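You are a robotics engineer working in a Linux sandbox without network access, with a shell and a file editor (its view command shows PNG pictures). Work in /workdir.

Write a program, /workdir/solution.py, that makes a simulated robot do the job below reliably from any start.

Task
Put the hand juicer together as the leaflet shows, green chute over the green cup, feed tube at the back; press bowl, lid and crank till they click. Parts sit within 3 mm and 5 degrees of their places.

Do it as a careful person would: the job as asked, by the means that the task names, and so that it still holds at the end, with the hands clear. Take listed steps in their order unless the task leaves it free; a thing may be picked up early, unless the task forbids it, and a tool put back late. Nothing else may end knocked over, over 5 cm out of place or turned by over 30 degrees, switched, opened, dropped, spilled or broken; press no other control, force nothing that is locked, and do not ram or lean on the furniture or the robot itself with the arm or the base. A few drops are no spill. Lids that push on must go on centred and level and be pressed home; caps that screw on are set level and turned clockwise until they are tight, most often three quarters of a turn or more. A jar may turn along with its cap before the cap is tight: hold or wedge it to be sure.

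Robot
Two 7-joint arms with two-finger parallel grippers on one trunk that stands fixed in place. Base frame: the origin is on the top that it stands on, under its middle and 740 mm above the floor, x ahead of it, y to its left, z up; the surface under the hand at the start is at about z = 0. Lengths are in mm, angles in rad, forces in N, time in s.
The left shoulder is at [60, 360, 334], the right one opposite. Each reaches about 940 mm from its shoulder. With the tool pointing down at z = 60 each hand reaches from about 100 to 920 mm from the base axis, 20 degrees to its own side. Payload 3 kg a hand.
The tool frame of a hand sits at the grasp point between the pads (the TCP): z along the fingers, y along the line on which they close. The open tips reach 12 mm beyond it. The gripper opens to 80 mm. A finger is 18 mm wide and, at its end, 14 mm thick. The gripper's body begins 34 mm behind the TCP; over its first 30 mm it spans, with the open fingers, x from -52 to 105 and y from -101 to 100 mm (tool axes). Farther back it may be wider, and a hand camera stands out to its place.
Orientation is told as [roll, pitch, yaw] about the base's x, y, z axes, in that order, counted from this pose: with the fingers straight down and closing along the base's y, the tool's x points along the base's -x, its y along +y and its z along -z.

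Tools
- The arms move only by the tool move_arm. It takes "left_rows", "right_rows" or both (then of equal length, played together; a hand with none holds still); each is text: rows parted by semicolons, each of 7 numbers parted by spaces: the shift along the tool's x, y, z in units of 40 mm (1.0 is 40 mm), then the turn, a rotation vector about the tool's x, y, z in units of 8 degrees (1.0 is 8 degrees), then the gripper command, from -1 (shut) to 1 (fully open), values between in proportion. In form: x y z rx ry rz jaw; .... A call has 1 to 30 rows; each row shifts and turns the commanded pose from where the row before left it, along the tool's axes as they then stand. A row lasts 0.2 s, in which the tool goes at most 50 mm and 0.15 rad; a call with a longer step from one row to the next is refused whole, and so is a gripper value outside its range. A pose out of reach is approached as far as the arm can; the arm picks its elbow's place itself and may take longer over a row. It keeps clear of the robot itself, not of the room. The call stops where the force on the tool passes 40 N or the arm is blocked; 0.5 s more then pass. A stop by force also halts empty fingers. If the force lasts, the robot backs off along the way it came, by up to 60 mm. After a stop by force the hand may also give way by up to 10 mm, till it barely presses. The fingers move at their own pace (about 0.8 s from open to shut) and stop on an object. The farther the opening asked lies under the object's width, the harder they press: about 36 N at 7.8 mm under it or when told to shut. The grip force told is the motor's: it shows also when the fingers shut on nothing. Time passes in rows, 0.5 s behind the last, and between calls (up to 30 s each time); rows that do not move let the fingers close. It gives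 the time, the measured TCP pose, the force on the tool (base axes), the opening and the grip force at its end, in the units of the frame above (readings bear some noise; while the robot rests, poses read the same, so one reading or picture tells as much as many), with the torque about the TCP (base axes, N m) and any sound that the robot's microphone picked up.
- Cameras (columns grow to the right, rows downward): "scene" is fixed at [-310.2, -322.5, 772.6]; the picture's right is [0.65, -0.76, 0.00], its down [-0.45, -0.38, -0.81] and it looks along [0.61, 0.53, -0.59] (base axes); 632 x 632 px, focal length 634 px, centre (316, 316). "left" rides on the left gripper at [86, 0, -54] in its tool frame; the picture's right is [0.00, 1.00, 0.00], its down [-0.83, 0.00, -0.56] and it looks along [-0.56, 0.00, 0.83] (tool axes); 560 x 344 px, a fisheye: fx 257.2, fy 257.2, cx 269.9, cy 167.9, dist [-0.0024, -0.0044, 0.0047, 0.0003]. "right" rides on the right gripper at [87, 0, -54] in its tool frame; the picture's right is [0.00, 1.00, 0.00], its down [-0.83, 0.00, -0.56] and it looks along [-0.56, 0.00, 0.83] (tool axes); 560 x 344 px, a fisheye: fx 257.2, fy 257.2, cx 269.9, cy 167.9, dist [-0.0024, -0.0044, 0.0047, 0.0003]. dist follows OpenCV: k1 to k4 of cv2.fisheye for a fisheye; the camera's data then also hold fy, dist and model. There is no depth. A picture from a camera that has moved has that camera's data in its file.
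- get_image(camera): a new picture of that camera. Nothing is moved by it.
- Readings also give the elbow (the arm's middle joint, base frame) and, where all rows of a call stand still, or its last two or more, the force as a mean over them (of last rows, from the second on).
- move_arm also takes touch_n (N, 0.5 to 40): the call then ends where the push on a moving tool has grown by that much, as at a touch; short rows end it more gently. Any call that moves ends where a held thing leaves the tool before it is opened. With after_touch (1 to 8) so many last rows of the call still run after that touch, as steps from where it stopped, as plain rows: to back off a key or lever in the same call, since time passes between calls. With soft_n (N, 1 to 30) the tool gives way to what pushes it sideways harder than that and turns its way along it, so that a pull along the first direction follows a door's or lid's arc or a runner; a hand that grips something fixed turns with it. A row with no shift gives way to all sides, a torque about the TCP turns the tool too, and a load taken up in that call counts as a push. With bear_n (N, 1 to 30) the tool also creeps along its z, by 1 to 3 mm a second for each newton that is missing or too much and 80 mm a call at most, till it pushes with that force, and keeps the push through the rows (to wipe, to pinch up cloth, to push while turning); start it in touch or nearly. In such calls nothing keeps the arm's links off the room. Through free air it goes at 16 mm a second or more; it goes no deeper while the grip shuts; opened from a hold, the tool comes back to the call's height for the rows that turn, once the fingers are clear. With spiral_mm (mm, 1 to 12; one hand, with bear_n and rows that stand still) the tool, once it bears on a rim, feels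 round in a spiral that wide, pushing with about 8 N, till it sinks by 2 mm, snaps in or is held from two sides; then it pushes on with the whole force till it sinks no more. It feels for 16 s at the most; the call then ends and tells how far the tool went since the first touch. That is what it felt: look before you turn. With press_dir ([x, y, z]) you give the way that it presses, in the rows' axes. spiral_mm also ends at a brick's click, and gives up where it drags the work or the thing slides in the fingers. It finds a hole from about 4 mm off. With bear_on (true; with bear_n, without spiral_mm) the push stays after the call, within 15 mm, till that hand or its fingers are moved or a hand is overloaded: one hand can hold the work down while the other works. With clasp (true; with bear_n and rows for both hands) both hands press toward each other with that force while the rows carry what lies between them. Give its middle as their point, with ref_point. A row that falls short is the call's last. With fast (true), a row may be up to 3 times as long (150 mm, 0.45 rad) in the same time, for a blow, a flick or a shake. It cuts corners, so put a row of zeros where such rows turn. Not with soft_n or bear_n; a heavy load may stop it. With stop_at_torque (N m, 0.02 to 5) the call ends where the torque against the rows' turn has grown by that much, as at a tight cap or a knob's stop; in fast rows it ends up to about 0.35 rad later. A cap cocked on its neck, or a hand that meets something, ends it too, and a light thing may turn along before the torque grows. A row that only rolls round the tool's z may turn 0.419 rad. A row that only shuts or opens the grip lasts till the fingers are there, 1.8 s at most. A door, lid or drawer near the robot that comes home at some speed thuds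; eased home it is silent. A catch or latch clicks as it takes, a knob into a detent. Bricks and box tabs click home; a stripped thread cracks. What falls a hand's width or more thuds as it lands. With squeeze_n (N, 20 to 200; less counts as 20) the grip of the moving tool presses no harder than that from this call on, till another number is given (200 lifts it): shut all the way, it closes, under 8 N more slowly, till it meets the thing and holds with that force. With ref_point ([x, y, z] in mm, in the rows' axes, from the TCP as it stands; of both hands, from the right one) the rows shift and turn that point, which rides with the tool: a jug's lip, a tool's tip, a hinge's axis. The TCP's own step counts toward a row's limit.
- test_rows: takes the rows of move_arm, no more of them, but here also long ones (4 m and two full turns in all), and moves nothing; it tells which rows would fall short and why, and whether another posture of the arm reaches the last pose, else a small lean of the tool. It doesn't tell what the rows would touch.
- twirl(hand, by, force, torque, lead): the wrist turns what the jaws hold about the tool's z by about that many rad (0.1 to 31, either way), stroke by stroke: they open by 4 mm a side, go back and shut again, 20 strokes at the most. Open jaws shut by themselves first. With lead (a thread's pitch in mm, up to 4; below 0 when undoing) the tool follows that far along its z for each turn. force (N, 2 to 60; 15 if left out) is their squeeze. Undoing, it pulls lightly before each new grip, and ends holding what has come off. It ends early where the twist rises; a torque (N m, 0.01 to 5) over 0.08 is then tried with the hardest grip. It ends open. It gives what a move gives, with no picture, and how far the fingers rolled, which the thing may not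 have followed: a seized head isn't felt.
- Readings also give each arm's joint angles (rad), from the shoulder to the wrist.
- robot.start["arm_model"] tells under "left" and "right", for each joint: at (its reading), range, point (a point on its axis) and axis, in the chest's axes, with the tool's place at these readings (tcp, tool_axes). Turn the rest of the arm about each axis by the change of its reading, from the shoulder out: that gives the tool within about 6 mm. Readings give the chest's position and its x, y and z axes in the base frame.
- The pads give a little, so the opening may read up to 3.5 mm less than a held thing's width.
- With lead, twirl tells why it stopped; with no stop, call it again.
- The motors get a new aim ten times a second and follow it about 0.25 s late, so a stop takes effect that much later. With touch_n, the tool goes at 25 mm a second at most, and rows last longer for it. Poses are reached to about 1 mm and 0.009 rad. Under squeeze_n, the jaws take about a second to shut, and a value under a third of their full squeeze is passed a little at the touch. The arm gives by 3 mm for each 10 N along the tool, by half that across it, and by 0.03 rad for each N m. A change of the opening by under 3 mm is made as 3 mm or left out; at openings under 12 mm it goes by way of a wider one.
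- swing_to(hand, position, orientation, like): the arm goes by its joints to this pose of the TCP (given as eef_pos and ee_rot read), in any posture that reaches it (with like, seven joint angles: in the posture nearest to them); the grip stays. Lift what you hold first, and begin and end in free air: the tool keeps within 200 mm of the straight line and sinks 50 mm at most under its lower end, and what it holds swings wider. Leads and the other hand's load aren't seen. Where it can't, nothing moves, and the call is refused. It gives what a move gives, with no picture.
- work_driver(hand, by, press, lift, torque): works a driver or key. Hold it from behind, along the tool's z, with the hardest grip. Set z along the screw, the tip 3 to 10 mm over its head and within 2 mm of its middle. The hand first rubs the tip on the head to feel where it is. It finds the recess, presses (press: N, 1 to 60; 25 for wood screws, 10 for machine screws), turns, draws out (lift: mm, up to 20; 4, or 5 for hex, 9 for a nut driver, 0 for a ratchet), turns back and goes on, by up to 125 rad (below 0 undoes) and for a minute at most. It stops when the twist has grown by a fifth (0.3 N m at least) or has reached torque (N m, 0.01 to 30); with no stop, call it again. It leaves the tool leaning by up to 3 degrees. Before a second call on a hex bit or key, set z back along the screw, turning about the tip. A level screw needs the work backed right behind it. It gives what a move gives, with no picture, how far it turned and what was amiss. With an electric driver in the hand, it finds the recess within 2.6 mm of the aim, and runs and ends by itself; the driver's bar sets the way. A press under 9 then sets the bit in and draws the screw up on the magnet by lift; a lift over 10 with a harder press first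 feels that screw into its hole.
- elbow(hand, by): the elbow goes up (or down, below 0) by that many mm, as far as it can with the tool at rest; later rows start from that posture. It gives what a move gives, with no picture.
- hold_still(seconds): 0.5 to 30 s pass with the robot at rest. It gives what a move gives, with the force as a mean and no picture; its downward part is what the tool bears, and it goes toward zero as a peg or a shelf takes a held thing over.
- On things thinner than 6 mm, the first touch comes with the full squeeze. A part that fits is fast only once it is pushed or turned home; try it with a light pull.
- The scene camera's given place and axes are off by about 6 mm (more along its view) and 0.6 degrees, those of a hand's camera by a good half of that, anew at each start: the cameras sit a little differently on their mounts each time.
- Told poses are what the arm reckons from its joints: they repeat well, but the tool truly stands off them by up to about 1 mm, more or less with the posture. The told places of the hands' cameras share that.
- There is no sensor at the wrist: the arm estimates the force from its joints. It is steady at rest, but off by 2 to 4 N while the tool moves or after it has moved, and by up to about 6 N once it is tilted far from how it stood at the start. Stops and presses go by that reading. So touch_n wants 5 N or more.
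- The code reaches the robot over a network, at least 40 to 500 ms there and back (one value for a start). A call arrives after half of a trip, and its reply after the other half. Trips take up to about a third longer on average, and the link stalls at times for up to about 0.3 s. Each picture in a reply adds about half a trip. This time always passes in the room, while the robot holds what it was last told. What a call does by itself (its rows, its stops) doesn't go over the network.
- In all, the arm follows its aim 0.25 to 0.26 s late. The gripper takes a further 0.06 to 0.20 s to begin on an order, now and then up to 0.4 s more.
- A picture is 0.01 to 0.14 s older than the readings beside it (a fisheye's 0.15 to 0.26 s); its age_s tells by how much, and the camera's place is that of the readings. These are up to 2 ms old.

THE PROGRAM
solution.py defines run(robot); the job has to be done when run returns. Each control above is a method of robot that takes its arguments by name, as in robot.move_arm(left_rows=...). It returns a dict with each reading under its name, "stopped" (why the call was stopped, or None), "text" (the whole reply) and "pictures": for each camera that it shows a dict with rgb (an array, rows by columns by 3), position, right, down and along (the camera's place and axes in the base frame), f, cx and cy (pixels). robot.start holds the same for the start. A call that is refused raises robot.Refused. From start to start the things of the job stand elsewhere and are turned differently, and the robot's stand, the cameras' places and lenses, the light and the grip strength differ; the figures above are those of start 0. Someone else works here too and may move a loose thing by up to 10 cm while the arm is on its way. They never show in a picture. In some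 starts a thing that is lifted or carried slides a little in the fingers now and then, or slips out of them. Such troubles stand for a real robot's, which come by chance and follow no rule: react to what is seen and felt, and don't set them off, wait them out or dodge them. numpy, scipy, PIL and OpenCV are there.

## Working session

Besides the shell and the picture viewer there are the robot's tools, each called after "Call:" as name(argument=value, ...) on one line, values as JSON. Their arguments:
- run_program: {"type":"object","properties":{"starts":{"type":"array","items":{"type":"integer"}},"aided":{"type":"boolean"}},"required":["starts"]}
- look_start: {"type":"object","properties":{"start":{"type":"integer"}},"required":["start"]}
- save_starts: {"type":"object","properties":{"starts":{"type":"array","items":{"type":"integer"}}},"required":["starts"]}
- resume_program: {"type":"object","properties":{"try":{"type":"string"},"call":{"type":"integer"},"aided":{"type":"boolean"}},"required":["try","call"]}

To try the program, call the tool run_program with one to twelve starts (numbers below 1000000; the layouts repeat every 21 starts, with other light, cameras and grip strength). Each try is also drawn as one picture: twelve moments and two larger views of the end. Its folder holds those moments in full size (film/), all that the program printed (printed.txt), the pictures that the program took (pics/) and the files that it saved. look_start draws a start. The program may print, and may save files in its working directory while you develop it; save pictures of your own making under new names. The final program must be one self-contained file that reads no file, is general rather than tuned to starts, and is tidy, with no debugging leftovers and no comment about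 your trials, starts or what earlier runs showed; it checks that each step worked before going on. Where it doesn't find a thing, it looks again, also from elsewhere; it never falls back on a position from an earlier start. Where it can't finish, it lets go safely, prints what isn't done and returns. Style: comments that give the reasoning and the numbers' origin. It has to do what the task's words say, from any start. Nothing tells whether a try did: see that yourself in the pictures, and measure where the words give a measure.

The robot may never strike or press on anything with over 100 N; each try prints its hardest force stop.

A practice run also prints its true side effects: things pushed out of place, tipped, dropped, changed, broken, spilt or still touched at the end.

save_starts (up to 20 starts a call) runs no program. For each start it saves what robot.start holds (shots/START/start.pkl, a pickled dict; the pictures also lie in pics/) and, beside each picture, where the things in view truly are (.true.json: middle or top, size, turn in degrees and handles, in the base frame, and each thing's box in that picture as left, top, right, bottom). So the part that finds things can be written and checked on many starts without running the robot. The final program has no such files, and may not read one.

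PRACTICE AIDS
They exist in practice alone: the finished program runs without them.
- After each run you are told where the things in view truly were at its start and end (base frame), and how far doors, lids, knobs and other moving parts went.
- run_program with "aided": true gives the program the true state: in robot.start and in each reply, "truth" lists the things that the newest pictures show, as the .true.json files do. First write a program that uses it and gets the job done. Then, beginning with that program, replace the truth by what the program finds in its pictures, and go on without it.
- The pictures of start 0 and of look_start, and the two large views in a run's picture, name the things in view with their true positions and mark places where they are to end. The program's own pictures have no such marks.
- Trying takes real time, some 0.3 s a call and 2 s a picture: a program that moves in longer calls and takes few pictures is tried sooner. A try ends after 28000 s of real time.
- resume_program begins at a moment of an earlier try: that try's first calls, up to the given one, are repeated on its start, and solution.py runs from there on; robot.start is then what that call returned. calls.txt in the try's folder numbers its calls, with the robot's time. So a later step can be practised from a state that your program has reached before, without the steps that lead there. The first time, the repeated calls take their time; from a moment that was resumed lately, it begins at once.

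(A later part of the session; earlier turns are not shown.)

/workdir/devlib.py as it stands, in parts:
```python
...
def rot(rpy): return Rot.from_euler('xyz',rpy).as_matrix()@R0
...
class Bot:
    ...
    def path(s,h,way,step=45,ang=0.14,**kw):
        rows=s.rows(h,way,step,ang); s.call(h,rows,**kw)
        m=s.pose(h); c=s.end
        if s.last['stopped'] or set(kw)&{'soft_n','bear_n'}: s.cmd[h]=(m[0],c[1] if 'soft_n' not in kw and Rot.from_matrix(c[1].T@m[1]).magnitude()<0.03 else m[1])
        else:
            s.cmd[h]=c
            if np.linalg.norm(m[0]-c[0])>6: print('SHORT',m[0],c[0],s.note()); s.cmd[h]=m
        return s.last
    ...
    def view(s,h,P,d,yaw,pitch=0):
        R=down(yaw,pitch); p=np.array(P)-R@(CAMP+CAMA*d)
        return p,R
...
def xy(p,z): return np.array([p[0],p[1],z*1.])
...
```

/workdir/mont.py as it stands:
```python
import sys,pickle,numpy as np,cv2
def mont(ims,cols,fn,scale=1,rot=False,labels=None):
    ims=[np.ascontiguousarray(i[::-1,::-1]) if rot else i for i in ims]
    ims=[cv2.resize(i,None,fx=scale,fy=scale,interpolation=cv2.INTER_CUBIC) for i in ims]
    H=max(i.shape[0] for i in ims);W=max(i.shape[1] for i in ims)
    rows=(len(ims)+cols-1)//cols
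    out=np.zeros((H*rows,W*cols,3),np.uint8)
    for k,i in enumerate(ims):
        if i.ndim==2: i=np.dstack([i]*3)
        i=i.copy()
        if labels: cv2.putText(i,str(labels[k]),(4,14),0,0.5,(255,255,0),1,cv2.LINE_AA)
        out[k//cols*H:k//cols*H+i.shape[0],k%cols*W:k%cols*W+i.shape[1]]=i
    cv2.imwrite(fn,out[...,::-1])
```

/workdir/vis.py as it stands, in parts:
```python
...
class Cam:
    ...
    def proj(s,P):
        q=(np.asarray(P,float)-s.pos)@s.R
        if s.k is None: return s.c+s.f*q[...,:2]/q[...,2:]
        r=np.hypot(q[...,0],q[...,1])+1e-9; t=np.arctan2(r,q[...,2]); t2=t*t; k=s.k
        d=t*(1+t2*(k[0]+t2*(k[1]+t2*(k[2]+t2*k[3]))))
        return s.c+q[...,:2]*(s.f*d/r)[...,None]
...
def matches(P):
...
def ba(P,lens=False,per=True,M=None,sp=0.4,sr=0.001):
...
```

View /workdir/tmp/a.png

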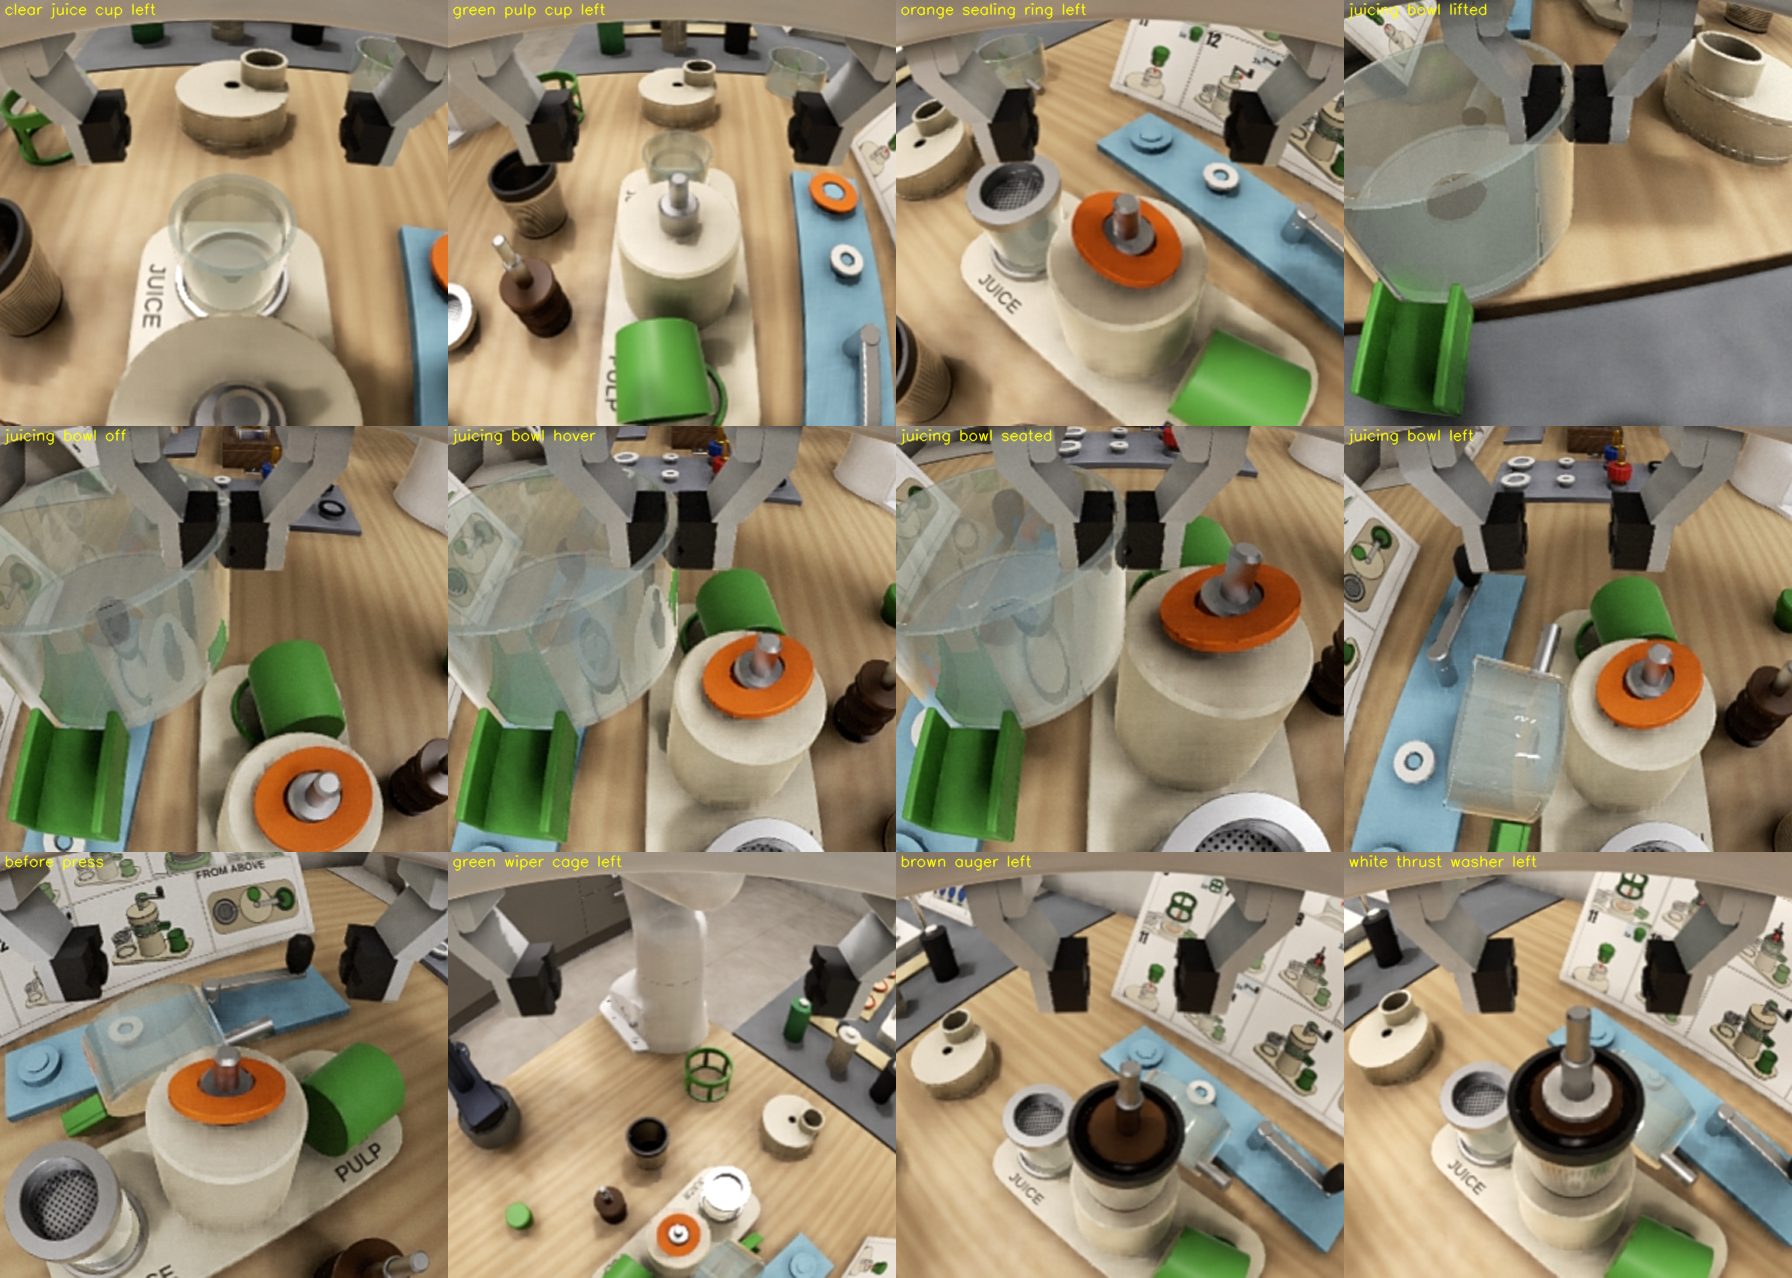

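```bash
cd /workdir
mkdir -p src && cat > src/a_head.py <<'E'
"""Puts the hand juicer together in the leaflet's order.

Every part is a small model of tubes and boxes. The models' edges are fitted to the hand cameras'
pictures, which gives the parts' poses on the table, in the fingers and on the juicer, and corrects
the cameras' mounts. Each part is then taken with a grasp that is clear of its surroundings at both
ends, lowered by feel, and checked in a picture before the next one is fetched.

Lengths are in mm, angles in rad, forces in N. A pose is a 4 x 4 matrix.
"""
import itertools

import cv2
import numpy as np
from scipy import ndimage
from scipy.spatial.transform import Rotation

UP = np.array([0.0, 0.0, 1.0])
HANDS = ("left", "right")


# ---------------------------------------------------------------------------------------------
# Poses

def pose(place=(0, 0, 0), turn=(0, 0, 0)):
    """A pose from a place and a rotation vector."""
    result = np.eye(4)
    result[:3, :3] = cv2.Rodrigues(np.array(turn, float))[0]
    result[:3, 3] = place
    return result


def yawed(angle, place=(0, 0, 0)):
    return pose(place, (0, 0, angle))


def inverse(frame):
    return np.linalg.inv(frame)


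def apply(frame, points):
    """Points given in a frame (or in each of many frames), told in that frame's parent."""
    turned = np.asarray(points, float) @ np.swapaxes(frame[..., :3, :3], -1, -2)
    return turned + (frame[:3, 3] if frame.ndim == 2 else frame[..., None, :3, 3])


def shifted(frame, by):
    """The same pose moved along the base's axes."""
    result = frame.copy()
    result[..., :3, 3] += by
    return result


def rotvec(frame):
    return Rotation.from_matrix(frame[..., :3, :3]).as_rotvec()


def yaw_of(frame):
    return np.arctan2(frame[1, 0] - frame[0, 1], frame[0, 0] + frame[1, 1])


def tilt_of(frame):
    return np.arccos(np.clip(frame[..., 2, 2], -1, 1))


def wrap(angle):
    return (angle + np.pi) % (2 * np.pi) - np.pi


def length(vectors):
    return np.linalg.norm(vectors, axis=-1)


def unit(vectors):
    return vectors / (length(vectors)[..., None] + 1e-9)


def heading(angle):
    return np.stack([np.cos(angle), np.sin(angle), np.zeros_like(angle, float)], -1)


def spread(low, high, step):
    """Evenly spaced values from low to high, no farther apart than step."""
    return np.linspace(low, high, int(np.ceil(abs(high - low) / step)) + 1)


def lattice(*axes):
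    return np.stack(np.meshgrid(*axes, indexing="ij"), -1).reshape(-1, len(axes))


# The tool with its fingers straight down, closing along the base's y.
FINGERS_DOWN = pose(turn=(0, np.pi, 0))


def tool_at(place, yaw, pitch=0.0):
    """A tool pose. Its camera is behind it, seen along yaw, and a positive pitch lifts the camera."""
    return yawed(yaw, place) @ pose(turn=(0, pitch, 0)) @ FINGERS_DOWN


E
cat > src/b_shapes.py <<'E'
# ---------------------------------------------------------------------------------------------
# Shapes

# Edges are sampled this far apart: about 4 px at the nearest that the hand cameras get.
EDGE_STEP = 1.6
# Solids are shrunk by this much when sight lines are tested, so that they don't hide their own edges.
SKIN = 0.25


def slab(start, way, low, high):
    """The stretch of the lines start + t * way, t in 0..1, that lies between low and high."""
    way = np.where(np.abs(way) < 1e-9, 1e-9, way)
    first, second = (low - start) / way, (high - start) / way
    return np.maximum(np.minimum(first, second), 0), np.minimum(np.maximum(first, second), 1)


class Tube:
    """A cylinder or cone about its frame's z, hollow if bore (the inner radius) is given."""

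    def __init__(self, colour, radius, foot, top, bore=0.0, top_radius=None, frame=None):
        self.colour, self.foot, self.top, self.bore = colour, foot, top, bore
        self.radii = np.array([radius, top_radius or radius], float)
        self.frame = np.eye(4) if frame is None else frame

    def circles(self):
        """(radius, height, side of the wall, side of the end face) of each circular edge."""
        outer = [(self.radii[0], self.foot, 1, -1), (self.radii[1], self.top, 1, 1)]
        inner = [(self.bore, self.foot, -1, -1), (self.bore, self.top, -1, 1)]
        return outer + (inner if self.bore else [])

    def edges(self):
        """Points, tangents and the normals of the two faces that meet there."""
        for radius, height, wall, end in self.circles():
            out = heading(spread(0, 2 * np.pi, min(EDGE_STEP / radius, 0.4))[1:])
            yield radius * out + height * UP, np.cross(UP, out), wall * out, end * UP + 0 * out

    def flanks(self, eye):
        """Points and tangents of the two lines along which the wall turns away from the eye."""
        heights = spread(self.foot, self.top, EDGE_STEP)[1:-1]
        slope = (self.radii[1] - self.radii[0]) / (self.top - self.foot)
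        share = (self.radii[0] + slope * (eye[2] - self.foot)) / (np.hypot(eye[0], eye[1]) + 1e-9)
        if abs(share) < 1:
            radii = self.radii[0] + slope * (heights - self.foot)
            for side in (-1, 1):
                out = heading(np.arctan2(eye[1], eye[0]) + side * np.arccos(share))
                points = radii[:, None] * out + heights[:, None] * UP
                yield points, unit(UP + slope * out) + 0 * points

    def blocks(self, points, eye, skin):
        """Which of the sight lines from the points to the eye pass through this solid."""
        way = eye - points
        enter, leave = slab(points[:, 2], way[:, 2], self.foot + skin, self.top - skin)
        flat, along = points[:, :2], way[:, :2]
        nearest = np.clip(-(flat * along).sum(1) / ((along ** 2).sum(1) + 1e-9), enter, leave)
        steps = np.stack([enter, nearest, leave])
        radii = length(flat + steps[..., None] * along)
        walls = np.interp(points[:, 2] + steps * way[:, 2], (self.foot, self.top), self.radii)
        return (enter < leave) & (radii < walls - skin).any(0) & (radii.max(0) > self.bore + skin * np.sign(self.bore))

    def surface(self, step):
        """Points and normals on the wall and the end faces."""
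        rings = [(np.interp(z, (self.foot, self.top), self.radii), z, 1, 0)
                 for z in spread(self.foot, self.top, step / 2)[1::2]]
        for radius, height, end in ((self.radii[0], self.foot, -1), (self.radii[1], self.top, 1)):
            rings += [(r, height, 0, end) for r in spread(self.bore, radius, step / 2)[1::2]]
        for radius, height, wall, end in rings:
            out = heading(spread(0, 2 * np.pi, min(step / radius, 1.0))[1:])
            yield radius * out + height * UP, wall * out + end * UP


class Box:
    def __init__(self, colour, xs, ys, zs, frame=None):
        self.colour = colour
        self.limits = np.array([xs, ys, zs], float)
        self.frame = np.eye(4) if frame is None else frame

    def edges(self):
        axes = np.eye(3)
        for along, sides in itertools.product(range(3), itertools.product((0, 1), repeat=2)):
            others = [(along + 1) % 3, (along + 2) % 3]
            points = spread(*self.limits[along], EDGE_STEP)[1:-1, None] * axes[along]
            points[:, others] = self.limits[others, sides]
            normals = [(2 * side - 1) * axes[other] + 0 * points for other, side in zip(others, sides)]
            yield points, axes[along] + 0 * points, *normals

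    def flanks(self, eye):
        return ()

    def blocks(self, points, eye, skin):
        enter, leave = slab(points, eye - points, self.limits[:, 0] + skin, self.limits[:, 1] - skin)
        return enter.max(1) < leave.min(1)

    def surface(self, step):
        for axis, side in itertools.product(range(3), (0, 1)):
            points = lattice(*[[limits[side]] if k == axis else spread(*limits, step / 2)[1::2]
                               for k, limits in enumerate(self.limits)])
            yield points, (2 * side - 1) * np.eye(3)[axis] + 0 * points


class Shape:
    """A rigid thing made of solids."""

    def __init__(self, *solids):
        self.solids = solids
        self.inverses = [inverse(solid.frame) for solid in solids]
        self.sharp = [np.vstack(column) for column in zip(*[
            (apply(solid.frame, points), *(v @ solid.frame[:3, :3].T for v in vectors))
            for solid in solids for points, *vectors in solid.edges()])]
        patches = [(apply(solid.frame, points), normals @ solid.frame[:3, :3].T, [solid.colour] * len(points))
                   for solid in solids for points, normals in solid.surface(6)]
        self.skin, self.normals, self.colours = (np.concatenate(column) for column in zip(*patches))
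        self.points = np.vstack([self.skin, self.sharp[0][::3]])
        self.low, self.high = self.points.min(0), self.points.max(0)
        self.middle = (self.low + self.high) / 2
        self.reach = length(self.points - self.middle).max()

    def hides(self, points, eye, skin=SKIN):
        """Which points (in this shape's frame) it hides from the eye. Clear plastic hides too, since
        it bends what is seen through it."""
        hidden = np.zeros(len(points), bool)
        for solid, into in zip(self.solids, self.inverses):
            hidden |= solid.blocks(apply(into, points), apply(into, eye), skin)
        return hidden

    def outline(self, eye):
        """Points and tangents of the edges that show from the eye, and which lie against the background."""
        points, tangents, first, second = self.sharp
        sight = eye - points
        facing = ((first * sight).sum(1) > 0).astype(int) + ((second * sight).sum(1) > 0)
        pieces = [(points[facing > 0], tangents[facing > 0], facing[facing > 0] == 1)]
        for solid, into in zip(self.solids, self.inverses):
            for line, along in solid.flanks(apply(into, eye)):
                pieces.append((apply(solid.frame, line), along @ solid.frame[:3, :3].T, np.ones(len(line), bool)))
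        points, tangents, against = (np.concatenate(column) for column in zip(*pieces))
        shows = ~self.hides(points, eye)
        return points[shows], tangents[shows], against[shows]


E
cat > rz.py <<'E'
from vis import *
from mont import mont
def feat(rgb):
    f=rgb.astype(np.float32); f=np.log(f+12)
    return cv2.GaussianBlur(f,(0,0),0.6)
def rzmap(C,xy,rs,zs,n=120):
    a=np.linspace(0,2*np.pi,n,endpoint=False); o=np.stack([np.cos(a),np.sin(a),0*a],-1); t=np.stack([-np.sin(a),np.cos(a),0*a],-1)
    R,Zz=np.meshgrid(rs,zs); P=R[...,None,None]*o+Zz[...,None,None]*np.array([0,0,1.])+np.array([xy[0],xy[1],0])
    tot=0
    for c in C:
        f=feat(c.rgb); gx=cv2.Sobel(f,cv2.CV_32F,1,0,ksize=1)/2; gy=cv2.Sobel(f,cv2.CV_32F,0,1,ksize=1)/2
        uv=c.proj(P); d=c.proj(P+t*0.5)-uv; d/=np.linalg.norm(d,axis=-1,keepdims=True)
        m=uv.reshape(-1,n,2).astype(np.float32); d=d.reshape(-1,n,2)
        X=np.concatenate([cv2.remap(gx,m[i:i+30000],None,cv2.INTER_CUBIC) for i in range(0,len(m),30000)]); Y=np.concatenate([cv2.remap(gy,m[i:i+30000],None,cv2.INTER_CUBIC) for i in range(0,len(m),30000)])
        gn=np.linalg.norm(X*d[...,1:]-Y*d[...,:1],axis=-1); gt=np.linalg.norm(X*d[...,:1]+Y*d[...,1:],axis=-1)
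        tot=tot+np.sqrt(np.maximum(gn-2*gt,0)).mean(1).reshape(R.shape)
    return tot/len(C)
E
python3 -c "
from vis import *
np.set_printoptions(suppress=True,linewidth=200)
P=[p for r in ('007','006') for p in pickle.load(open(f'runs/{r}_start5/pics.pkl','rb')) if p['cam']=='right' and (p['tag']=='stand' or p['tag'].endswith(('above','near')) or p['tag']=='auger in')]
P=P[:7]+P[7:31:2]+P[-20::2]
M=matches(P); print(len(P),len(M))
ba(P,False,False,M);ba(P,True,False,M)
"
```

```text
29 233
n 6548 med 0.381 fix [ 3.2749  3.577  -3.7588 -0.0035  0.0064 -0.0023] sd [0.0499 0.08   0.0955 0.0002 0.0002 0.0001]
n 6548 med 0.373 fix [ 3.3067  3.4689 -4.3291 -0.0039  0.0062 -0.0021  0.0025 -0.0013] sd [0.0557 0.0833 0.1607 0.0002 0.0002 0.0001 0.0005 0.0003]
```

```bash
cd /workdir && cat > tmp/dims.py <<'E'
import sys; sys.path.insert(0,'/workdir')
from rz import *
from scipy.optimize import minimize
from scipy import ndimage
np.set_printoptions(suppress=True,linewidth=200,precision=2)
fix=np.array([3.275,3.577,-3.76,-0.0035,0.0064,-0.0023])
P7=pickle.load(open('runs/007_start5/pics.pkl','rb'))
P6=pickle.load(open('runs/006_start5/pics.pkl','rb'))
def views(n,Ps=(P7,P6),tags=('above','near','at')): return [p for P in Ps for p in P if p['cam']=='right' and p['tag'] in [n+' '+t for t in tags] and p['right_pos'][2]<200]
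st=P7[:7]
X=np.array([np.cos(np.radians(-89)),np.sin(np.radians(-89))])
jobs=[('stand',st,(351,78),38,82,45,0,122),('pulp ring',st,np.array((351,78))+84*X,31,16,40,5,22),('juice ring',st,np.array((351,78))-84*X,31,16,40,5,22),
('green',views('green pulp cup')+st[:3],(452,-195),27,52,32,-3,58),('clear',views('clear juice cup')+st[:2],(361,-99),27,52,32,-3,58),('sieve',views('pip sieve')+st[3:],(168,39),28.5,18,32,-3,24),
('ring',views('orange sealing ring')+st[:3],(491,167),24,22,30,5,28),('washer',views('white thrust washer')+st[:3],(483,92),14,22.5,20,5,28),('strainer',views('steel strainer')+st[2:],(225,150),29,62,34,-3,68),
('auger',views('brown auger')+st[2:],(253,54),19.5,50,24,-3,100),('lid',views('juicer lid')+st[2:5],(348,327),46,32,50,-3,58),('tube',views('juicer lid')+st[2:5],(372,337),18.5,52,24,25,58),('pusher',views('green pusher')+st[3:],(176,-52),18,31,24,-3,38)]
ims=[];L=[]
for n,V,xy,r,z,rm,z0,z1 in jobs:
    C=[Cam(p,fix) for p in V]
    best=max(((rzmap(C,(xy[0]+dx,xy[1]+dy),np.arange(r-2,r+2.1,1),np.arange(z-3,z+3.1,1),48).max(),dx,dy) for dx in (-1,0,1) for dy in (-1,0,1)))
    xy=np.array(xy)+best[1:]
    o=minimize(lambda q:-rzmap(C,q,np.arange(r-2,r+2.1,.33),np.arange(z-3,z+3.1,.5),48).max(),xy,method='Nelder-Mead',options=dict(xatol=.05,fatol=1,initial_simplex=xy+np.array([[0,0],[.5,0],[0,.5]])))
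    rs=np.arange(1,rm,0.25); zs=np.arange(z0,z1,0.25); m=rzmap(C,o.x,rs,zs,60); m=ndimage.gaussian_filter(m,0.8)
    pk=np.argwhere((m==ndimage.maximum_filter(m,(13,5)))); pk=sorted(pk,key=lambda p:-m[tuple(p)])[:9]
    print(n,len(V),o.x,' '.join('(r%.2f z%.2f %.2f)'%(rs[j],zs[i],m[i,j]) for i,j in pk))
    ims.append(np.clip(m[::-1]/m.max()*255,0,255).astype(np.uint8)); L.append(n)
H=max(i.shape[0] for i in ims)
out=np.hstack([np.pad(i,((H-i.shape[0],0),(0,6))) for i in ims]); cv2.imwrite('tmp/a.png',out)
E
time python3 tmp/dims.py
```

```text
stand 7 [350.34  78.71] (r3.25 z114.50 0.29) (r36.00 z79.00 0.28) (r34.25 z81.25 0.27) (r9.50 z96.50 0.25) (r11.00 z95.25 0.25) (r4.25 z96.00 0.23) (r10.75 z80.00 0.21) (r5.00 z113.00 0.20) (r40.25 z11.75 0.13)
pulp ring 7 [351.68  -6.82] (r25.50 z11.75 0.75) (r30.75 z11.25 0.67) (r27.25 z15.75 0.54) (r28.50 z6.50 0.51) (r29.25 z15.25 0.50) (r11.50 z18.50 0.03) (r1.00 z5.00 0.01) (r3.25 z20.25 0.01) (r8.00 z6.50 0.01)
juice ring 7 [349.6  164.75] (r28.25 z13.50 0.38) (r26.75 z16.00 0.35) (r25.50 z10.75 0.34) (r30.75 z10.75 0.33) (r28.25 z7.50 0.32) (r32.25 z19.25 0.14) (r23.00 z5.00 0.12) (r37.25 z13.25 0.09) (r37.25 z21.75 0.08)
green 6 [ 454.29 -194.69] (r24.00 z49.50 0.62) (r24.00 z-2.75 0.25) (r31.75 z4.75 0.16) (r29.75 z3.00 0.15) (r14.50 z55.00 0.14) (r11.75 z56.75 0.14) (r6.75 z37.50 0.13) (r1.00 z32.50 0.12) (r30.50 z9.50 0.12)
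clear 5 [361.66 -97.52] (r27.25 z50.50 0.24) (r25.50 z52.25 0.19) (r24.25 z50.75 0.19) (r24.75 z1.75 0.18) (r22.75 z53.50 0.16) (r21.00 z0.75 0.11) (r22.25 z4.25 0.11) (r19.75 z-2.50 0.09) (r21.50 z44.00 0.09)
sieve 7 [167.4   40.23] (r19.50 z16.00 0.56) (r28.50 z16.00 0.47) (r24.00 z10.25 0.30) (r27.00 z7.00 0.28) (r30.75 z12.75 0.26) (r21.75 z0.00 0.24) (r29.25 z10.50 0.24) (r19.00 z3.75 0.24) (r23.75 z21.50 0.18)
ring 9 [490.95 167.88] (r10.00 z19.75 0.68) (r23.75 z20.00 0.48) (r20.75 z11.50 0.26) (r17.25 z14.00 0.20) (r16.50 z26.00 0.18) (r3.00 z27.75 0.15) (r29.75 z27.75 0.15) (r1.50 z10.00 0.10) (r5.50 z6.25 0.10)
washer 9 [482.69  93.48] (r6.50 z21.00 0.58) (r14.00 z21.00 0.44) (r4.25 z20.00 0.42) (r10.50 z25.00 0.19) (r17.50 z16.75 0.18) (r1.00 z26.00 0.17) (r2.00 z25.00 0.17) (r12.00 z10.75 0.16) (r10.75 z9.00 0.15)
strainer 11 [226.43 151.05] (r27.00 z60.00 0.52) (r30.75 z55.25 0.36) (r27.25 z50.25 0.32) (r22.75 z54.50 0.24) (r24.75 z-1.25 0.21) (r23.50 z2.25 0.17) (r26.00 z5.50 0.14) (r21.25 z41.00 0.13) (r17.25 z51.00 0.13)
auger 11 [252.19  55.31] (r19.50 z47.50 0.41) (r19.25 z-0.75 0.35) (r3.00 z93.75 0.34) (r5.50 z48.00 0.26) (r19.25 z20.50 0.24) (r6.00 z72.50 0.23) (r19.00 z14.00 0.22) (r19.00 z30.25 0.18) (r3.50 z73.75 0.13)
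lid 9 [347.25 327.45] (r6.00 z30.50 0.65) (r45.75 z30.75 0.31) (r45.50 z-1.25 0.15) (r46.00 z5.00 0.14) (r46.50 z18.75 0.14) (r48.00 z2.00 0.13) (r46.25 z13.25 0.13) (r1.75 z20.50 0.12) (r49.75 z15.00 0.11)
tube 9 [373.37 337.76] (r15.25 z50.00 0.44) (r9.50 z37.00 0.15) (r8.00 z34.00 0.15) (r19.00 z31.00 0.15) (r1.00 z43.00 0.15) (r4.00 z46.00 0.14) (r15.25 z25.50 0.14) (r6.25 z46.25 0.14) (r4.75 z41.00 0.14)
pusher 7 [175.47 -50.56] (r18.25 z28.75 0.38) (r16.25 z30.50 0.34) (r13.25 z-1.25 0.28) (r17.75 z15.75 0.21) (r23.00 z22.00 0.12) (r21.25 z5.25 0.11) (r12.25 z6.75 0.10) (r4.50 z8.00 0.10) (r8.25 z5.00 0.10)
real	1m7.707s
user	0m59.390s
sys	0m12.054s
```

View /workdir/tmp/a.png

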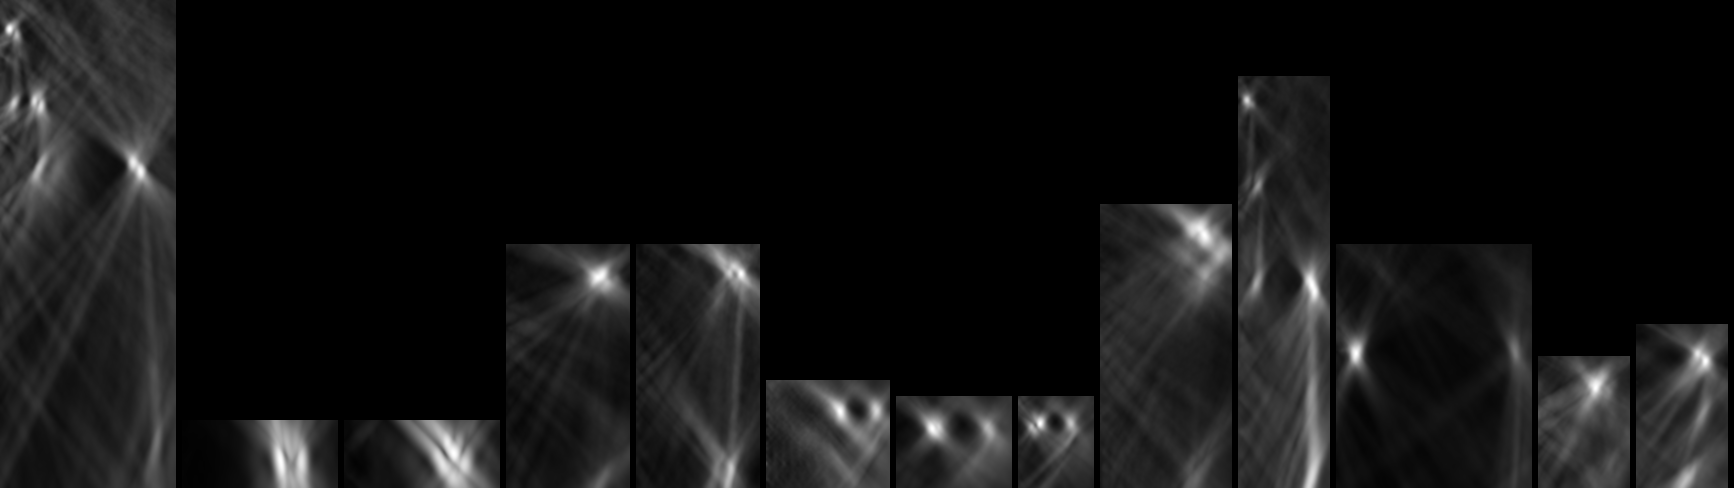

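```bash
cd /workdir && cat > src/c_models.py <<'E'
def rounded_plate(colour, half_x, half_y, corner, top):
    posts = [Tube(colour, corner, 0, top, frame=pose((x * (half_x - corner), y * (half_y - corner), 0)))
             for x in (-1, 1) for y in (-1, 1)]
    return [Box(colour, (-half_x, half_x), (corner - half_y, half_y - corner), (0, top)),
            Box(colour, (corner - half_x, half_x - corner), (-half_y, half_y), (0, top)), *posts]


def cup(colour):
    return Shape(Tube(colour, D.get('cup_r0',25), 0, D.get('cup_z',52), bore=D.get('cup_b',24), top_radius=D.get('cup_r',27)), Tube(colour, 24, 0.5, 3))

D = {}
def build():
  g=D.get
  CUP_REACH = g('cupx',86)
  return {
    "stand": Shape(Box("cream", (-100, 100), (-52, 52), (0, 12)), Box("cream", (-125, 125), (-27, 27), (0, 12)),
                   Tube("cream", g('col_r0',40), 12, g('col_z1',80), top_radius=g('col_r1',36)), Tube("cream", g('col_r1',36), g('col_z1',80), g('col_z',82), top_radius=g('col_r2',34.3)),
                   Tube("steel", g('boss_r',11), 82, g('boss_z1',96.5)), Tube("steel", g('boss_r',11), g('boss_z1',96.5), g('boss_z',98), top_radius=g('boss_r2',9.5)),
                   Tube("steel", g('pin_r',5), 98, g('pin_z1',114.5)), Tube("steel", g('pin_r',5), g('pin_z1',114.5), g('pin_z',116), top_radius=g('pin_r2',3.4)),
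                   Tube("green", g('cr_r',30), 12, g('cr_z',16), bore=g('cr_b',26.3), frame=pose((CUP_REACH, 0, 0))),
                   Tube("steel", g('cr_r',30), 12, g('cr_z',16), bore=g('cr_b',26.3), frame=pose((-CUP_REACH, 0, 0)))),
    "clear cup": cup("clear"),
    "green cup": cup("green"),
    "sieve": Shape(Tube("steel", g('sv_r',28.5), g('sv_z0',10), g('sv_z',18), bore=g('sv_b',19.5)), Tube("steel", g('sv_r0',21), 0, g('sv_z0',10), bore=g('sv_b',19.5)), Tube("steel", 20, 0, 4)),
    "ring": Shape(Tube("orange", g('rg_r',23.8), 0, g('rg_z',4), bore=g('rg_b',11.6))),
    "bowl": Shape(Tube("clear", g('bw_r',42), 0, g('bw_z',46), bore=g('bw_b',39)), Tube("clear", 40, 0, g('bw_f',3), bore=g('bw_h',11.6)),
                  Box("green", (g('ch_x0',41), g('ch_x',72)), (-g('ch_y',13), g('ch_y',13)), (g('ch_z0',3), g('ch_z1',6))),
                  Box("green", (g('ch_x0',41), g('ch_x',72)), (g('ch_yi',10), g('ch_y',13)), (g('ch_z0',3), g('ch_z',18))),
                  Box("green", (g('ch_x0',41), g('ch_x',72)), (-g('ch_y',13), -g('ch_yi',10)), (g('ch_z0',3), g('ch_z',18))),
                  Tube("steel", g('sp_r',5), 42, g('sp_x',72), frame=pose((0, 0, g('sp_z',10)), (0, -np.pi / 2, 0)))),
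    "cage": Shape(Tube("green", g('cg_r',38), 0, g('cg_z1',6), bore=g('cg_b',33)), Tube("green", g('cg_r',38), g('cg_z2',44), g('cg_z',52), bore=g('cg_b',33))),
    "strainer": Shape(Tube("black", g('st_r',29), g('st_z0',52), g('st_z',62), bore=g('st_b',24)), Tube("steel", g('st_r0',25), 3, g('st_z0',52), bore=g('st_b',24), top_radius=g('st_r1',27.5)),
                      Tube("black", g('st_r0',25), 0, 3, bore=12)),
    "auger": Shape(Tube("brown", g('au_r',19.5), g('au_z0',47), g('au_z',50)), Tube("brown", g('au_c',15.5), 3, g('au_z0',47)), Tube("brown", g('au_r',19.5), 0, g('au_f',3)),
                   Tube("steel", g('sh_r',6), g('au_z',50), g('sh_z',75)), Tube("steel", g('ap_r',4), g('sh_z',75), g('ap_z',95))),
    "washer": Shape(Tube("white", g('wa_r',14), 0, g('wa_z',4.5), bore=g('wa_b',6.6))),
    "lid": Shape(Tube("cream", g('ld_r',46), 0, g('ld_z',32), bore=40), Tube("cream", 41, 28, g('ld_z',32), bore=g('ld_h',6.6)),
                 Tube("cream", g('tb_r',18.5), g('ld_z',32), g('tb_z',52), bore=g('tb_b',15.3), frame=pose((0, g('tb_y',27), 0)))),
    "pusher": Shape(Tube("green", g('pu_r',18), g('pu_z0',19), g('pu_z1',30.5)), Tube("green", g('pu_r',18), g('pu_z1',30.5), g('pu_z',32), top_radius=g('pu_r2',16.3)), Tube("green", g('pu_s',14.5), 0, g('pu_z0',19))),
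    "crank": Shape(Tube("steel", g('hb_r',7.5), 0, g('hb_z',28)), Box("steel", (0, g('ar_x',84)), (-g('ar_y',6), g('ar_y',6)), (g('ar_z0',22), g('ar_z',27))),
                   Tube("black", g('kn_r0',7), g('kn_z0',29), g('kn_z1',40), top_radius=g('kn_r',11), frame=pose((g('kn_x',77), 0, 0))),
                   Tube("black", g('kn_r',11), g('kn_z1',40), g('kn_z2',52), frame=pose((g('kn_x',77), 0, 0))),
                   Tube("black", g('kn_r',11), g('kn_z2',52), g('kn_z',63), top_radius=g('kn_r2',7), frame=pose((g('kn_x',77), 0, 0)))),
  }
SHAPES = build()


E
cat > src/d_view.py <<'E'
def finger_boxes(width):
    """Both fingers at an opening, in the tool's frame: pad and tip, slanted shank, and root."""
    spans = [((0, 14), (-6, 12)), ((6, 21), (-20, -6)), ((4, 26), (-36, -20))]
    return [Box("hand", (-9, 9), sorted(side * (width / 2 + np.array(ys))), zs)
            for side in (-1, 1) for ys, zs in spans]


# The gripper's body, which widens away from the fingers, the box on its back and the camera on its stalk.
BODY_BOXES = [Box("hand", (-20, 20), (-101, 101), (-55, -34)), Box("hand", (-31, 31), (-104, 104), (-105, -55)),
              Box("hand", (-54, -20), (-18, 18), (-88, -48)), Box("hand", (72, 106), (-14, 14), (-78, -42)),
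              Box("hand", (25, 80), (-6, 6), (-90, -62))]


# ---------------------------------------------------------------------------------------------
# Pictures

# Brightness and two colour differences: clear plastic differs from the wood mostly in colour.
OPPONENT = np.array([[1 / 3, 1 / 3, 1 / 3], [0.7, -0.7, 0], [0.45, 0.45, -0.9]], np.float32)
# Beyond this many px from the middle the fisheye's picture fades to black.
LENS_RADIUS = 268


def sample(image, pixels):
    """Bilinear samples of an image at pixel places of any shape."""
    flat = pixels.reshape(-1, 2).astype(np.float32)
    rows = np.resize(flat, (len(flat) // 1024 + 1, 1024, 2))
    values = cv2.remap(image, rows, None, cv2.INTER_LINEAR)
    return values.reshape(-1, *image.shape[2:])[:len(flat)].reshape(*pixels.shape[:-1], *image.shape[2:])


class Mount:
    """Where a hand's camera sits: as told, and the correction that its own pictures call for."""

    def __init__(self):
        self.readings = []
        self.fix = np.eye(4)

    def learn(self, tool, camera):
        self.readings.append(inverse(tool) @ camera)
        mean = np.mean(self.readings, 0)
        self.told = pose(mean[:3, 3], rotvec(mean))


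class View:
    """One picture of a hand's camera, with the geometry to look things up in it."""

    def __init__(self, picture, mount, width):
        self.rgb = picture["rgb"]
        self.mount, self.width = mount, width
        axes = np.array([picture["right"], picture["down"], picture["along"]]).T
        self.told = pose(picture["position"], Rotation.from_matrix(axes).as_rotvec())
        self.focal, self.centre = float(picture["f"]), np.array([picture["cx"], picture["cy"]], np.float32)
        self.lens = [*map(float, picture["dist"][::-1]), 1.0]
        self.hand = finger_boxes(width) + BODY_BOXES[:2]
        smooth = cv2.GaussianBlur(self.rgb.astype(np.float32), (0, 0), 0.7)
        # Slopes count relative to the brightness round about, so that edges in shadow count as much.
        level = cv2.GaussianBlur(smooth.mean(2), (0, 0), 5)[..., None] + 40
        self.slopes = [np.gradient(smooth @ OPPONENT.T, axis=axis) / level for axis in (1, 0)]

    @property
    def camera(self):
        return self.told @ self.mount.fix

    @property
    def tool(self):
        """The tool's pose. The camera's told pose is free of the noise that the tool's reading bears."""
        return self.told @ inverse(self.mount.told)

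    def project(self, points):
        into = inverse(self.camera).astype(np.float32)
        local = np.asarray(points, np.float32) @ into[:3, :3].T + into[:3, 3]
        off_axis = np.hypot(local[..., 0], local[..., 1]) + 1e-6
        angle = np.arctan2(off_axis, local[..., 2])
        bent = self.focal * angle * np.polyval(np.float32(self.lens), angle * angle)
        return self.centre + local[..., :2] * (bent / off_axis)[..., None]

    def rays(self, pixels):
        offset = (pixels - self.centre) / self.focal
        angle = bent = length(offset)
        for _ in range(3):
            angle = bent / np.polyval(self.lens, angle * angle)
        local = np.concatenate([unit(offset) * np.sin(angle)[..., None], np.cos(angle)[..., None]], -1)
        return local @ self.camera[:3, :3].T

    def frames(self, pixels, border=3):
        """Which pixel places lie in the lit part of the picture."""
        size = np.array(self.rgb.shape[1::-1])
        inside = ((pixels > border) & (pixels < size - 1 - border)).all(-1)
        return inside & (length(pixels - size / 2) < LENS_RADIUS)

    def behind_hand(self, points, margin):
        into = inverse(self.tool)
        points, eye = apply(into, points), apply(into, self.camera[:3, 3])
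        return np.any([box.blocks(points, eye, -margin) for box in self.hand], 0)

    def shows(self, points, others=()):
        """Which points are in the picture and hidden neither by the hand nor by the other things."""
        shown = self.frames(self.project(points)) & ~self.behind_hand(points, 1.5)
        eye = self.camera[:3, 3]
        for shape, frame in others:
            if shown.any():
                into = inverse(frame)
                local, local_eye = apply(into, points[shown]), apply(into, eye)
                if length(np.cross(unit(local - local_eye), shape.middle - local_eye)).min() < shape.reach:
                    shown[shown] = ~shape.hides(local, local_eye)
        return shown


# ---------------------------------------------------------------------------------------------
# Fitting shapes to pictures

# The slope (share of the brightness per px) at which an edge counts half; the grain gives a third of it.
HALF_EDGE = 0.02
# A shape's edges err together (light, rounded corners), so this many samples count as one measurement.
SAMPLES_PER_MEASURE = 6


class Trace:
    """A shape's visible edges in one view, and how edge-like the picture is along each one's normal."""

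    def __init__(self, view, shape, frame, reach, others=()):
        eye = view.camera[:3, 3]
        points, tangents, against = shape.outline(apply(inverse(frame), eye))
        points, tangents = apply(frame, points), tangents @ frame[:3, :3].T
        self.whole = len(points)
        shown = view.shows(points, others)
        self.points, tangents, self.against = points[shown], tangents[shown], against[shown]
        self.pixels = view.project(self.points)
        along = view.project(self.points + tangents) - self.pixels
        self.weights = np.minimum(length(along) * EDGE_STEP / 3, 1) * np.where(self.against, 1, 0.6)
        along = unit(along)
        self.normals = along[:, ::-1] * (1, -1)
        # px along the normal for each mm that a point moves in space
        across = unit(np.cross(self.points - eye, tangents))
        self.levers = across * ((view.project(self.points + across) - self.pixels) * self.normals).sum(1)[:, None]
        self.offsets = spread(-reach, reach, 0.5)
        places = self.pixels[:, None] + self.offsets[:, None] * self.normals[:, None]
        by_x, by_y = (sample(slope, places) for slope in view.slopes)
        crossing, running = (length(by_x * way[:, None, :1] + by_y * way[:, None, 1:])
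                             for way in (self.normals, along))
        self.slope = crossing
        self.strength = crossing ** 2 / (crossing ** 2 + 4 * running ** 2 + HALF_EDGE ** 2)

    def peaks(self):
        """Where along the normals the edges lie (px, between samples), and how strong they are."""
        before, here, after = self.slope[:, :-2], self.slope[:, 1:-1], self.slope[:, 2:]
        is_peak = (here > before) & (here >= after)
        between = 0.25 * (after - before) / np.where(is_peak, 2 * here - before - after, 1)
        return self.offsets[1:-1] + between * is_peak, self.strength[:, 1:-1] * is_peak

    def ridges(self, blur):
        """The peaks as a profile again, each spread over about blur px."""
        places, strengths = self.peaks()
        best = np.zeros_like(self.slope)
        span = int(4 * blur) + 1
        padded_places, padded = (np.pad(a, ((0, 0), (span + 1, span + 1))) for a in (places, strengths))
        for start in range(2 * span + 1):
            window = slice(start, start + best.shape[1])
            bell = np.exp(-0.5 * ((padded_places[:, window] - self.offsets) / blur) ** 2)
            best = np.maximum(best, padded[:, window] * bell)
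        return best

    def pull(self, moved, blur):
        """For edges moved by so many px: where the picture wants them, and how firmly (0 to 1)."""
        places, strengths = self.peaks()
        votes = strengths * np.exp(-0.5 * ((places - moved[:, None]) / blur) ** 2)
        total = votes.sum(1) + 1e-9
        return (votes * places).sum(1) / total, total / (total + 0.25)

    def by_motion(self, frame):
        """px for each mm and rad that the thing moves along and about the axes of frame."""
        arms = np.cross(self.points - frame[:3, 3], self.levers)
        return np.hstack([self.levers @ frame[:3, :3], arms @ frame[:3, :3]])

    def support(self):
        return (self.weights * self.ridges(0.9)[:, len(self.offsets) // 2]).sum()


def settle(traces, jacobians, errors, sigmas, blurs):
    """The step of the unknowns that brings the traced edges onto the pictures' edges, and its
    covariance. errors tells how far the unknowns already are from what is expected of them."""
    step = np.zeros(len(sigmas))
    for blur in blurs:
        normal, right = np.diag(sigmas ** -2.0), -errors / sigmas ** 2
        for trace, jacobian in zip(traces, jacobians):
            wanted, firmness = trace.pull(jacobian @ step, blur)
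            weighted = jacobian.T * (trace.weights * firmness / (SAMPLES_PER_MEASURE * 0.5 ** 2))
            normal += weighted @ jacobian
            right += weighted @ wanted
        step = np.linalg.solve(normal, right)
    return step, np.linalg.inv(normal)


def moved_by(frame, axes, step):
    """frame after a step (shift and turn) along and about the given axes."""
    return axes @ pose(step[:3], step[3:]) @ inverse(axes) @ frame


class Fit:
    """The pose of a shape that suits some views best, near an expected pose.

    sigmas are the doubts about that pose along and about the given axes (by default its own).
    With carried, the poses are in the tool's frame. score is the share of the visible edges that the
    pictures bear out, and seen the number of edge samples behind it."""

    def __init__(self, views, shape, frame, sigmas, axes=None, others=(), carried=False):
        sigmas = np.array(sigmas, float)
        axes = frame if axes is None else axes
        bases = [view.tool if carried else np.eye(4) for view in views]

        def trace_all(step, reach):
            placed = moved_by(frame, axes, step)
            pivot = shifted(axes, axes[:3, :3] @ step[:3])
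            traces = [Trace(view, shape, base @ placed, reach, others) for view, base in zip(views, bases)]
            return traces, [trace.by_motion(base @ pivot) for trace, base in zip(traces, bases)]

        step = self.search(trace_all, sigmas)
        for blurs in ((1.5, 1.2, 1.0, 1.0), (1.0, 0.8, 0.7, 0.7)):
            more, self.covariance = settle(*trace_all(step, 4), step, sigmas, blurs)
            step = step + more
        traces = trace_all(step, 3)[0]
        self.step, self.frame = step, moved_by(frame, axes, step)
        self.seen = sum(trace.weights.sum() for trace in traces)
        self.score = sum(trace.support() for trace in traces) / max(self.seen, 20)

    @staticmethod
    def search(trace_all, sigmas):
        """The best of many random steps, drawn ever closer round the best ones so far. Plain descent
        would catch on the wrong edge of a thin wall."""
        traces, jacobians = trace_all(np.zeros(6), 1)
        jacobian = np.vstack(jacobians)
        if not len(jacobian):
            return np.zeros(6)
        reach = np.clip(np.ceil(2.5 * np.percentile(length(jacobian * sigmas), 80)), 4, 40)
        traces = trace_all(np.zeros(6), reach)[0]
        weights = np.concatenate([trace.weights for trace in traces])
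        some = slice(None, None, len(weights) // 400 + 1)
        ridges = np.vstack([trace.ridges(1.1) for trace in traces])[some] * weights[some, None]
        ridges[:, [0, -1]] = 0
        random = np.random.default_rng(0)
        best = np.zeros((1, 6))
        for scale in (1.3, 0.5, 0.25, 0.12, 0.06):
            steps = np.vstack([best, random.choice(best, 1200) + random.normal(size=(1200, 6)) * sigmas * scale])
            columns = np.clip(np.rint(2 * (steps @ jacobian[some].T + reach)), 0, ridges.shape[1] - 1).astype(int)
            scores = ridges[np.arange(len(ridges)), columns].sum(1) / weights[some].sum()
            best = steps[np.argsort(0.002 * ((steps / sigmas) ** 2).sum(1) - scores)[:12]]
        return best[0]


E
cat > build.py <<'E'
import glob,sys
def text(): return ''.join(open(f).read() for f in sorted(glob.glob('/workdir/src/*.py'))).rstrip()+'\n'
if __name__=='__main__':
    t=text(); open('/workdir/lib.py','w').write(t)
    if len(sys.argv)>1 and sys.argv[1]=='final': open('/workdir/solution.py','w').write(t)
E
cat > dv.py <<'E'
import pickle,numpy as np,cv2,build
open('/workdir/lib.py','w').write(build.text())
import lib; from lib import *
from mont import mont
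from devlib import rot
np.set_printoptions(suppress=True,linewidth=200,precision=2)
def mkviews(P,mounts):
    V=[]
    for p in P:
        h=p['cam']; v=View(p,mounts[h],p[h+'_w']); T=np.eye(4); T[:3,:3]=rot(p[h+'_rot']); T[:3,3]=p[h+'_pos']
        mounts[h].learn(T,v.told); v.tag=p['tag']; v.h=h; v.truth=p.get('truth'); V.append(v)
    return V
def overlay(v,items,half=None,scale=3,others=(),size=420):
    c=v.project(apply(items[0][1],items[0][0].middle)); d=length(apply(items[0][1],items[0][0].middle)-v.camera[:3,3])
    half=half or min(170,int(items[0][0].reach/d*257*1.05)+6); scale=size/(2*half)
    M=np.array([[-scale,0,scale*(c[0]+half)],[0,-scale,scale*(c[1]+half)]],np.float32)
    im=cv2.warpAffine(v.rgb,M,(size,size),flags=cv2.INTER_CUBIC)
    for s,f in items:
        t=Trace(v,s,f,3,others); g=t.ridges(0.9)[:,len(t.offsets)//2]
        for p,e in zip(t.pixels@M[:,:2].T+M[:,2],g):
            cv2.circle(im,tuple((p*16).astype(int)),14,(0,255,255) if e>0.4 else (255,0,255),-1,cv2.LINE_AA,4)
    return im
E
cat > tmp/t1.py <<'E'
import sys; sys.path.insert(0,'/workdir')
from dv import *
import time
M={h:Mount() for h in HANDS}; M['right'].fix=pose([3.275,3.577-0.9,-3.76-1.3],[-0.0035,0.0064,-0.0023])
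V7=mkviews(pickle.load(open('runs/007_start5/pics.pkl','rb')),M)
V6=mkviews(pickle.load(open('runs/006_start5/pics.pkl','rb')),M)
print(M['right'].told, M['left'].told)
def vs(n,V=V7): return [v for v in V if v.tag in (n+' above',n+' near')]
r=np.radians
J=[('stand',V7[1:7:2],yawed(r(-89),(351,78,0))),('green cup',vs('green pulp cup'),yawed(0,(452,-195,0))),('clear cup',vs('clear juice cup'),yawed(0,(361,-99,0))),('sieve',vs('pip sieve'),yawed(0,(168,39,0))),
('ring',vs('orange sealing ring'),yawed(0,(491,167,18))),('washer',vs('white thrust washer'),yawed(0,(483,92,18))),('strainer',vs('steel strainer'),yawed(0,(225,150,0))),('auger',vs('brown auger'),yawed(0,(253,54,0))),
('lid',vs('juicer lid'),yawed(r(-68),(348,327,0))),('pusher',vs('green pusher',V6),yawed(0,(176,-52,0))),('bowl',vs('juicing bowl'),yawed(r(80),(509,394,0))),('crank',vs('crank',V6),yawed(r(-97),(474.5,19,11))@pose(turn=(0,r(4),0)))]
ims=[]
for n,V,f in J:
    t=time.time(); F=Fit(V,SHAPES[n],f,[2,2,1.5,1e-4 if n!='crank' else .05,1e-4 if n!='crank' else .05,0.03 if n in('stand','lid','bowl','crank') else 1e-4])
    print(n,F.frame[:3,3],np.degrees(rotvec(F.frame)),'%.2f %d'%(F.score,F.seen),'%.2fs'%(time.time()-t))
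    ims.append(overlay(V[-1],[(SHAPES[n],F.frame)]))
mont(ims,4,'tmp/a.png')
E
python3 tmp/t1.py
```

```text
[[  0.    -0.83  -0.56  86.61]
 [  1.     0.    -0.     0.56]
 [  0.    -0.56   0.83 -53.43]
 [  0.     0.     0.     1.  ]] [[ -0.    -0.83  -0.56  85.47]
 [  1.    -0.     0.     0.72]
 [ -0.    -0.56   0.83 -53.04]
 [  0.     0.     0.     1.  ]]
stand [350.23  78.75  -2.81] [ -0.     0.   -89.19] 0.48 2736 0.21s
green cup [ 451.67 -194.27   -1.25] [ 0. -0.  0.] 0.66 410 0.04s
clear cup [360.18 -98.47  -0.72] [ 0. -0.  0.] 0.54 415 0.04s
sieve [166.55  39.39  -1.83] [ 0. -0.  0.] 0.60 427 0.04s
ring [489.98 167.93  16.85] [-0. -0. -0.] 0.77 290 0.03s
washer [481.63  93.6   16.51] [-0. -0. -0.] 0.64 169 0.02s
strainer [224.92 149.92  -1.63] [-0. -0.  0.] 0.48 714 0.06s
auger [251.85  54.59  -2.25] [ 0. -0.  0.] 0.56 368 0.05s
lid [346.84 326.59  -2.42] [  0.   -0.  -67.4] 0.45 1047 0.06s
pusher [174.73 -52.61  -0.28] [ 0. -0. -0.] 0.64 335 0.03s
bowl [509.66 392.58   0.69] [-0.    0.   80.31] 0.59 859 0.07s
crank [476.52  25.94  12.5 ] [  5.3    2.97 -96.6 ] 0.62 391 0.04s
```

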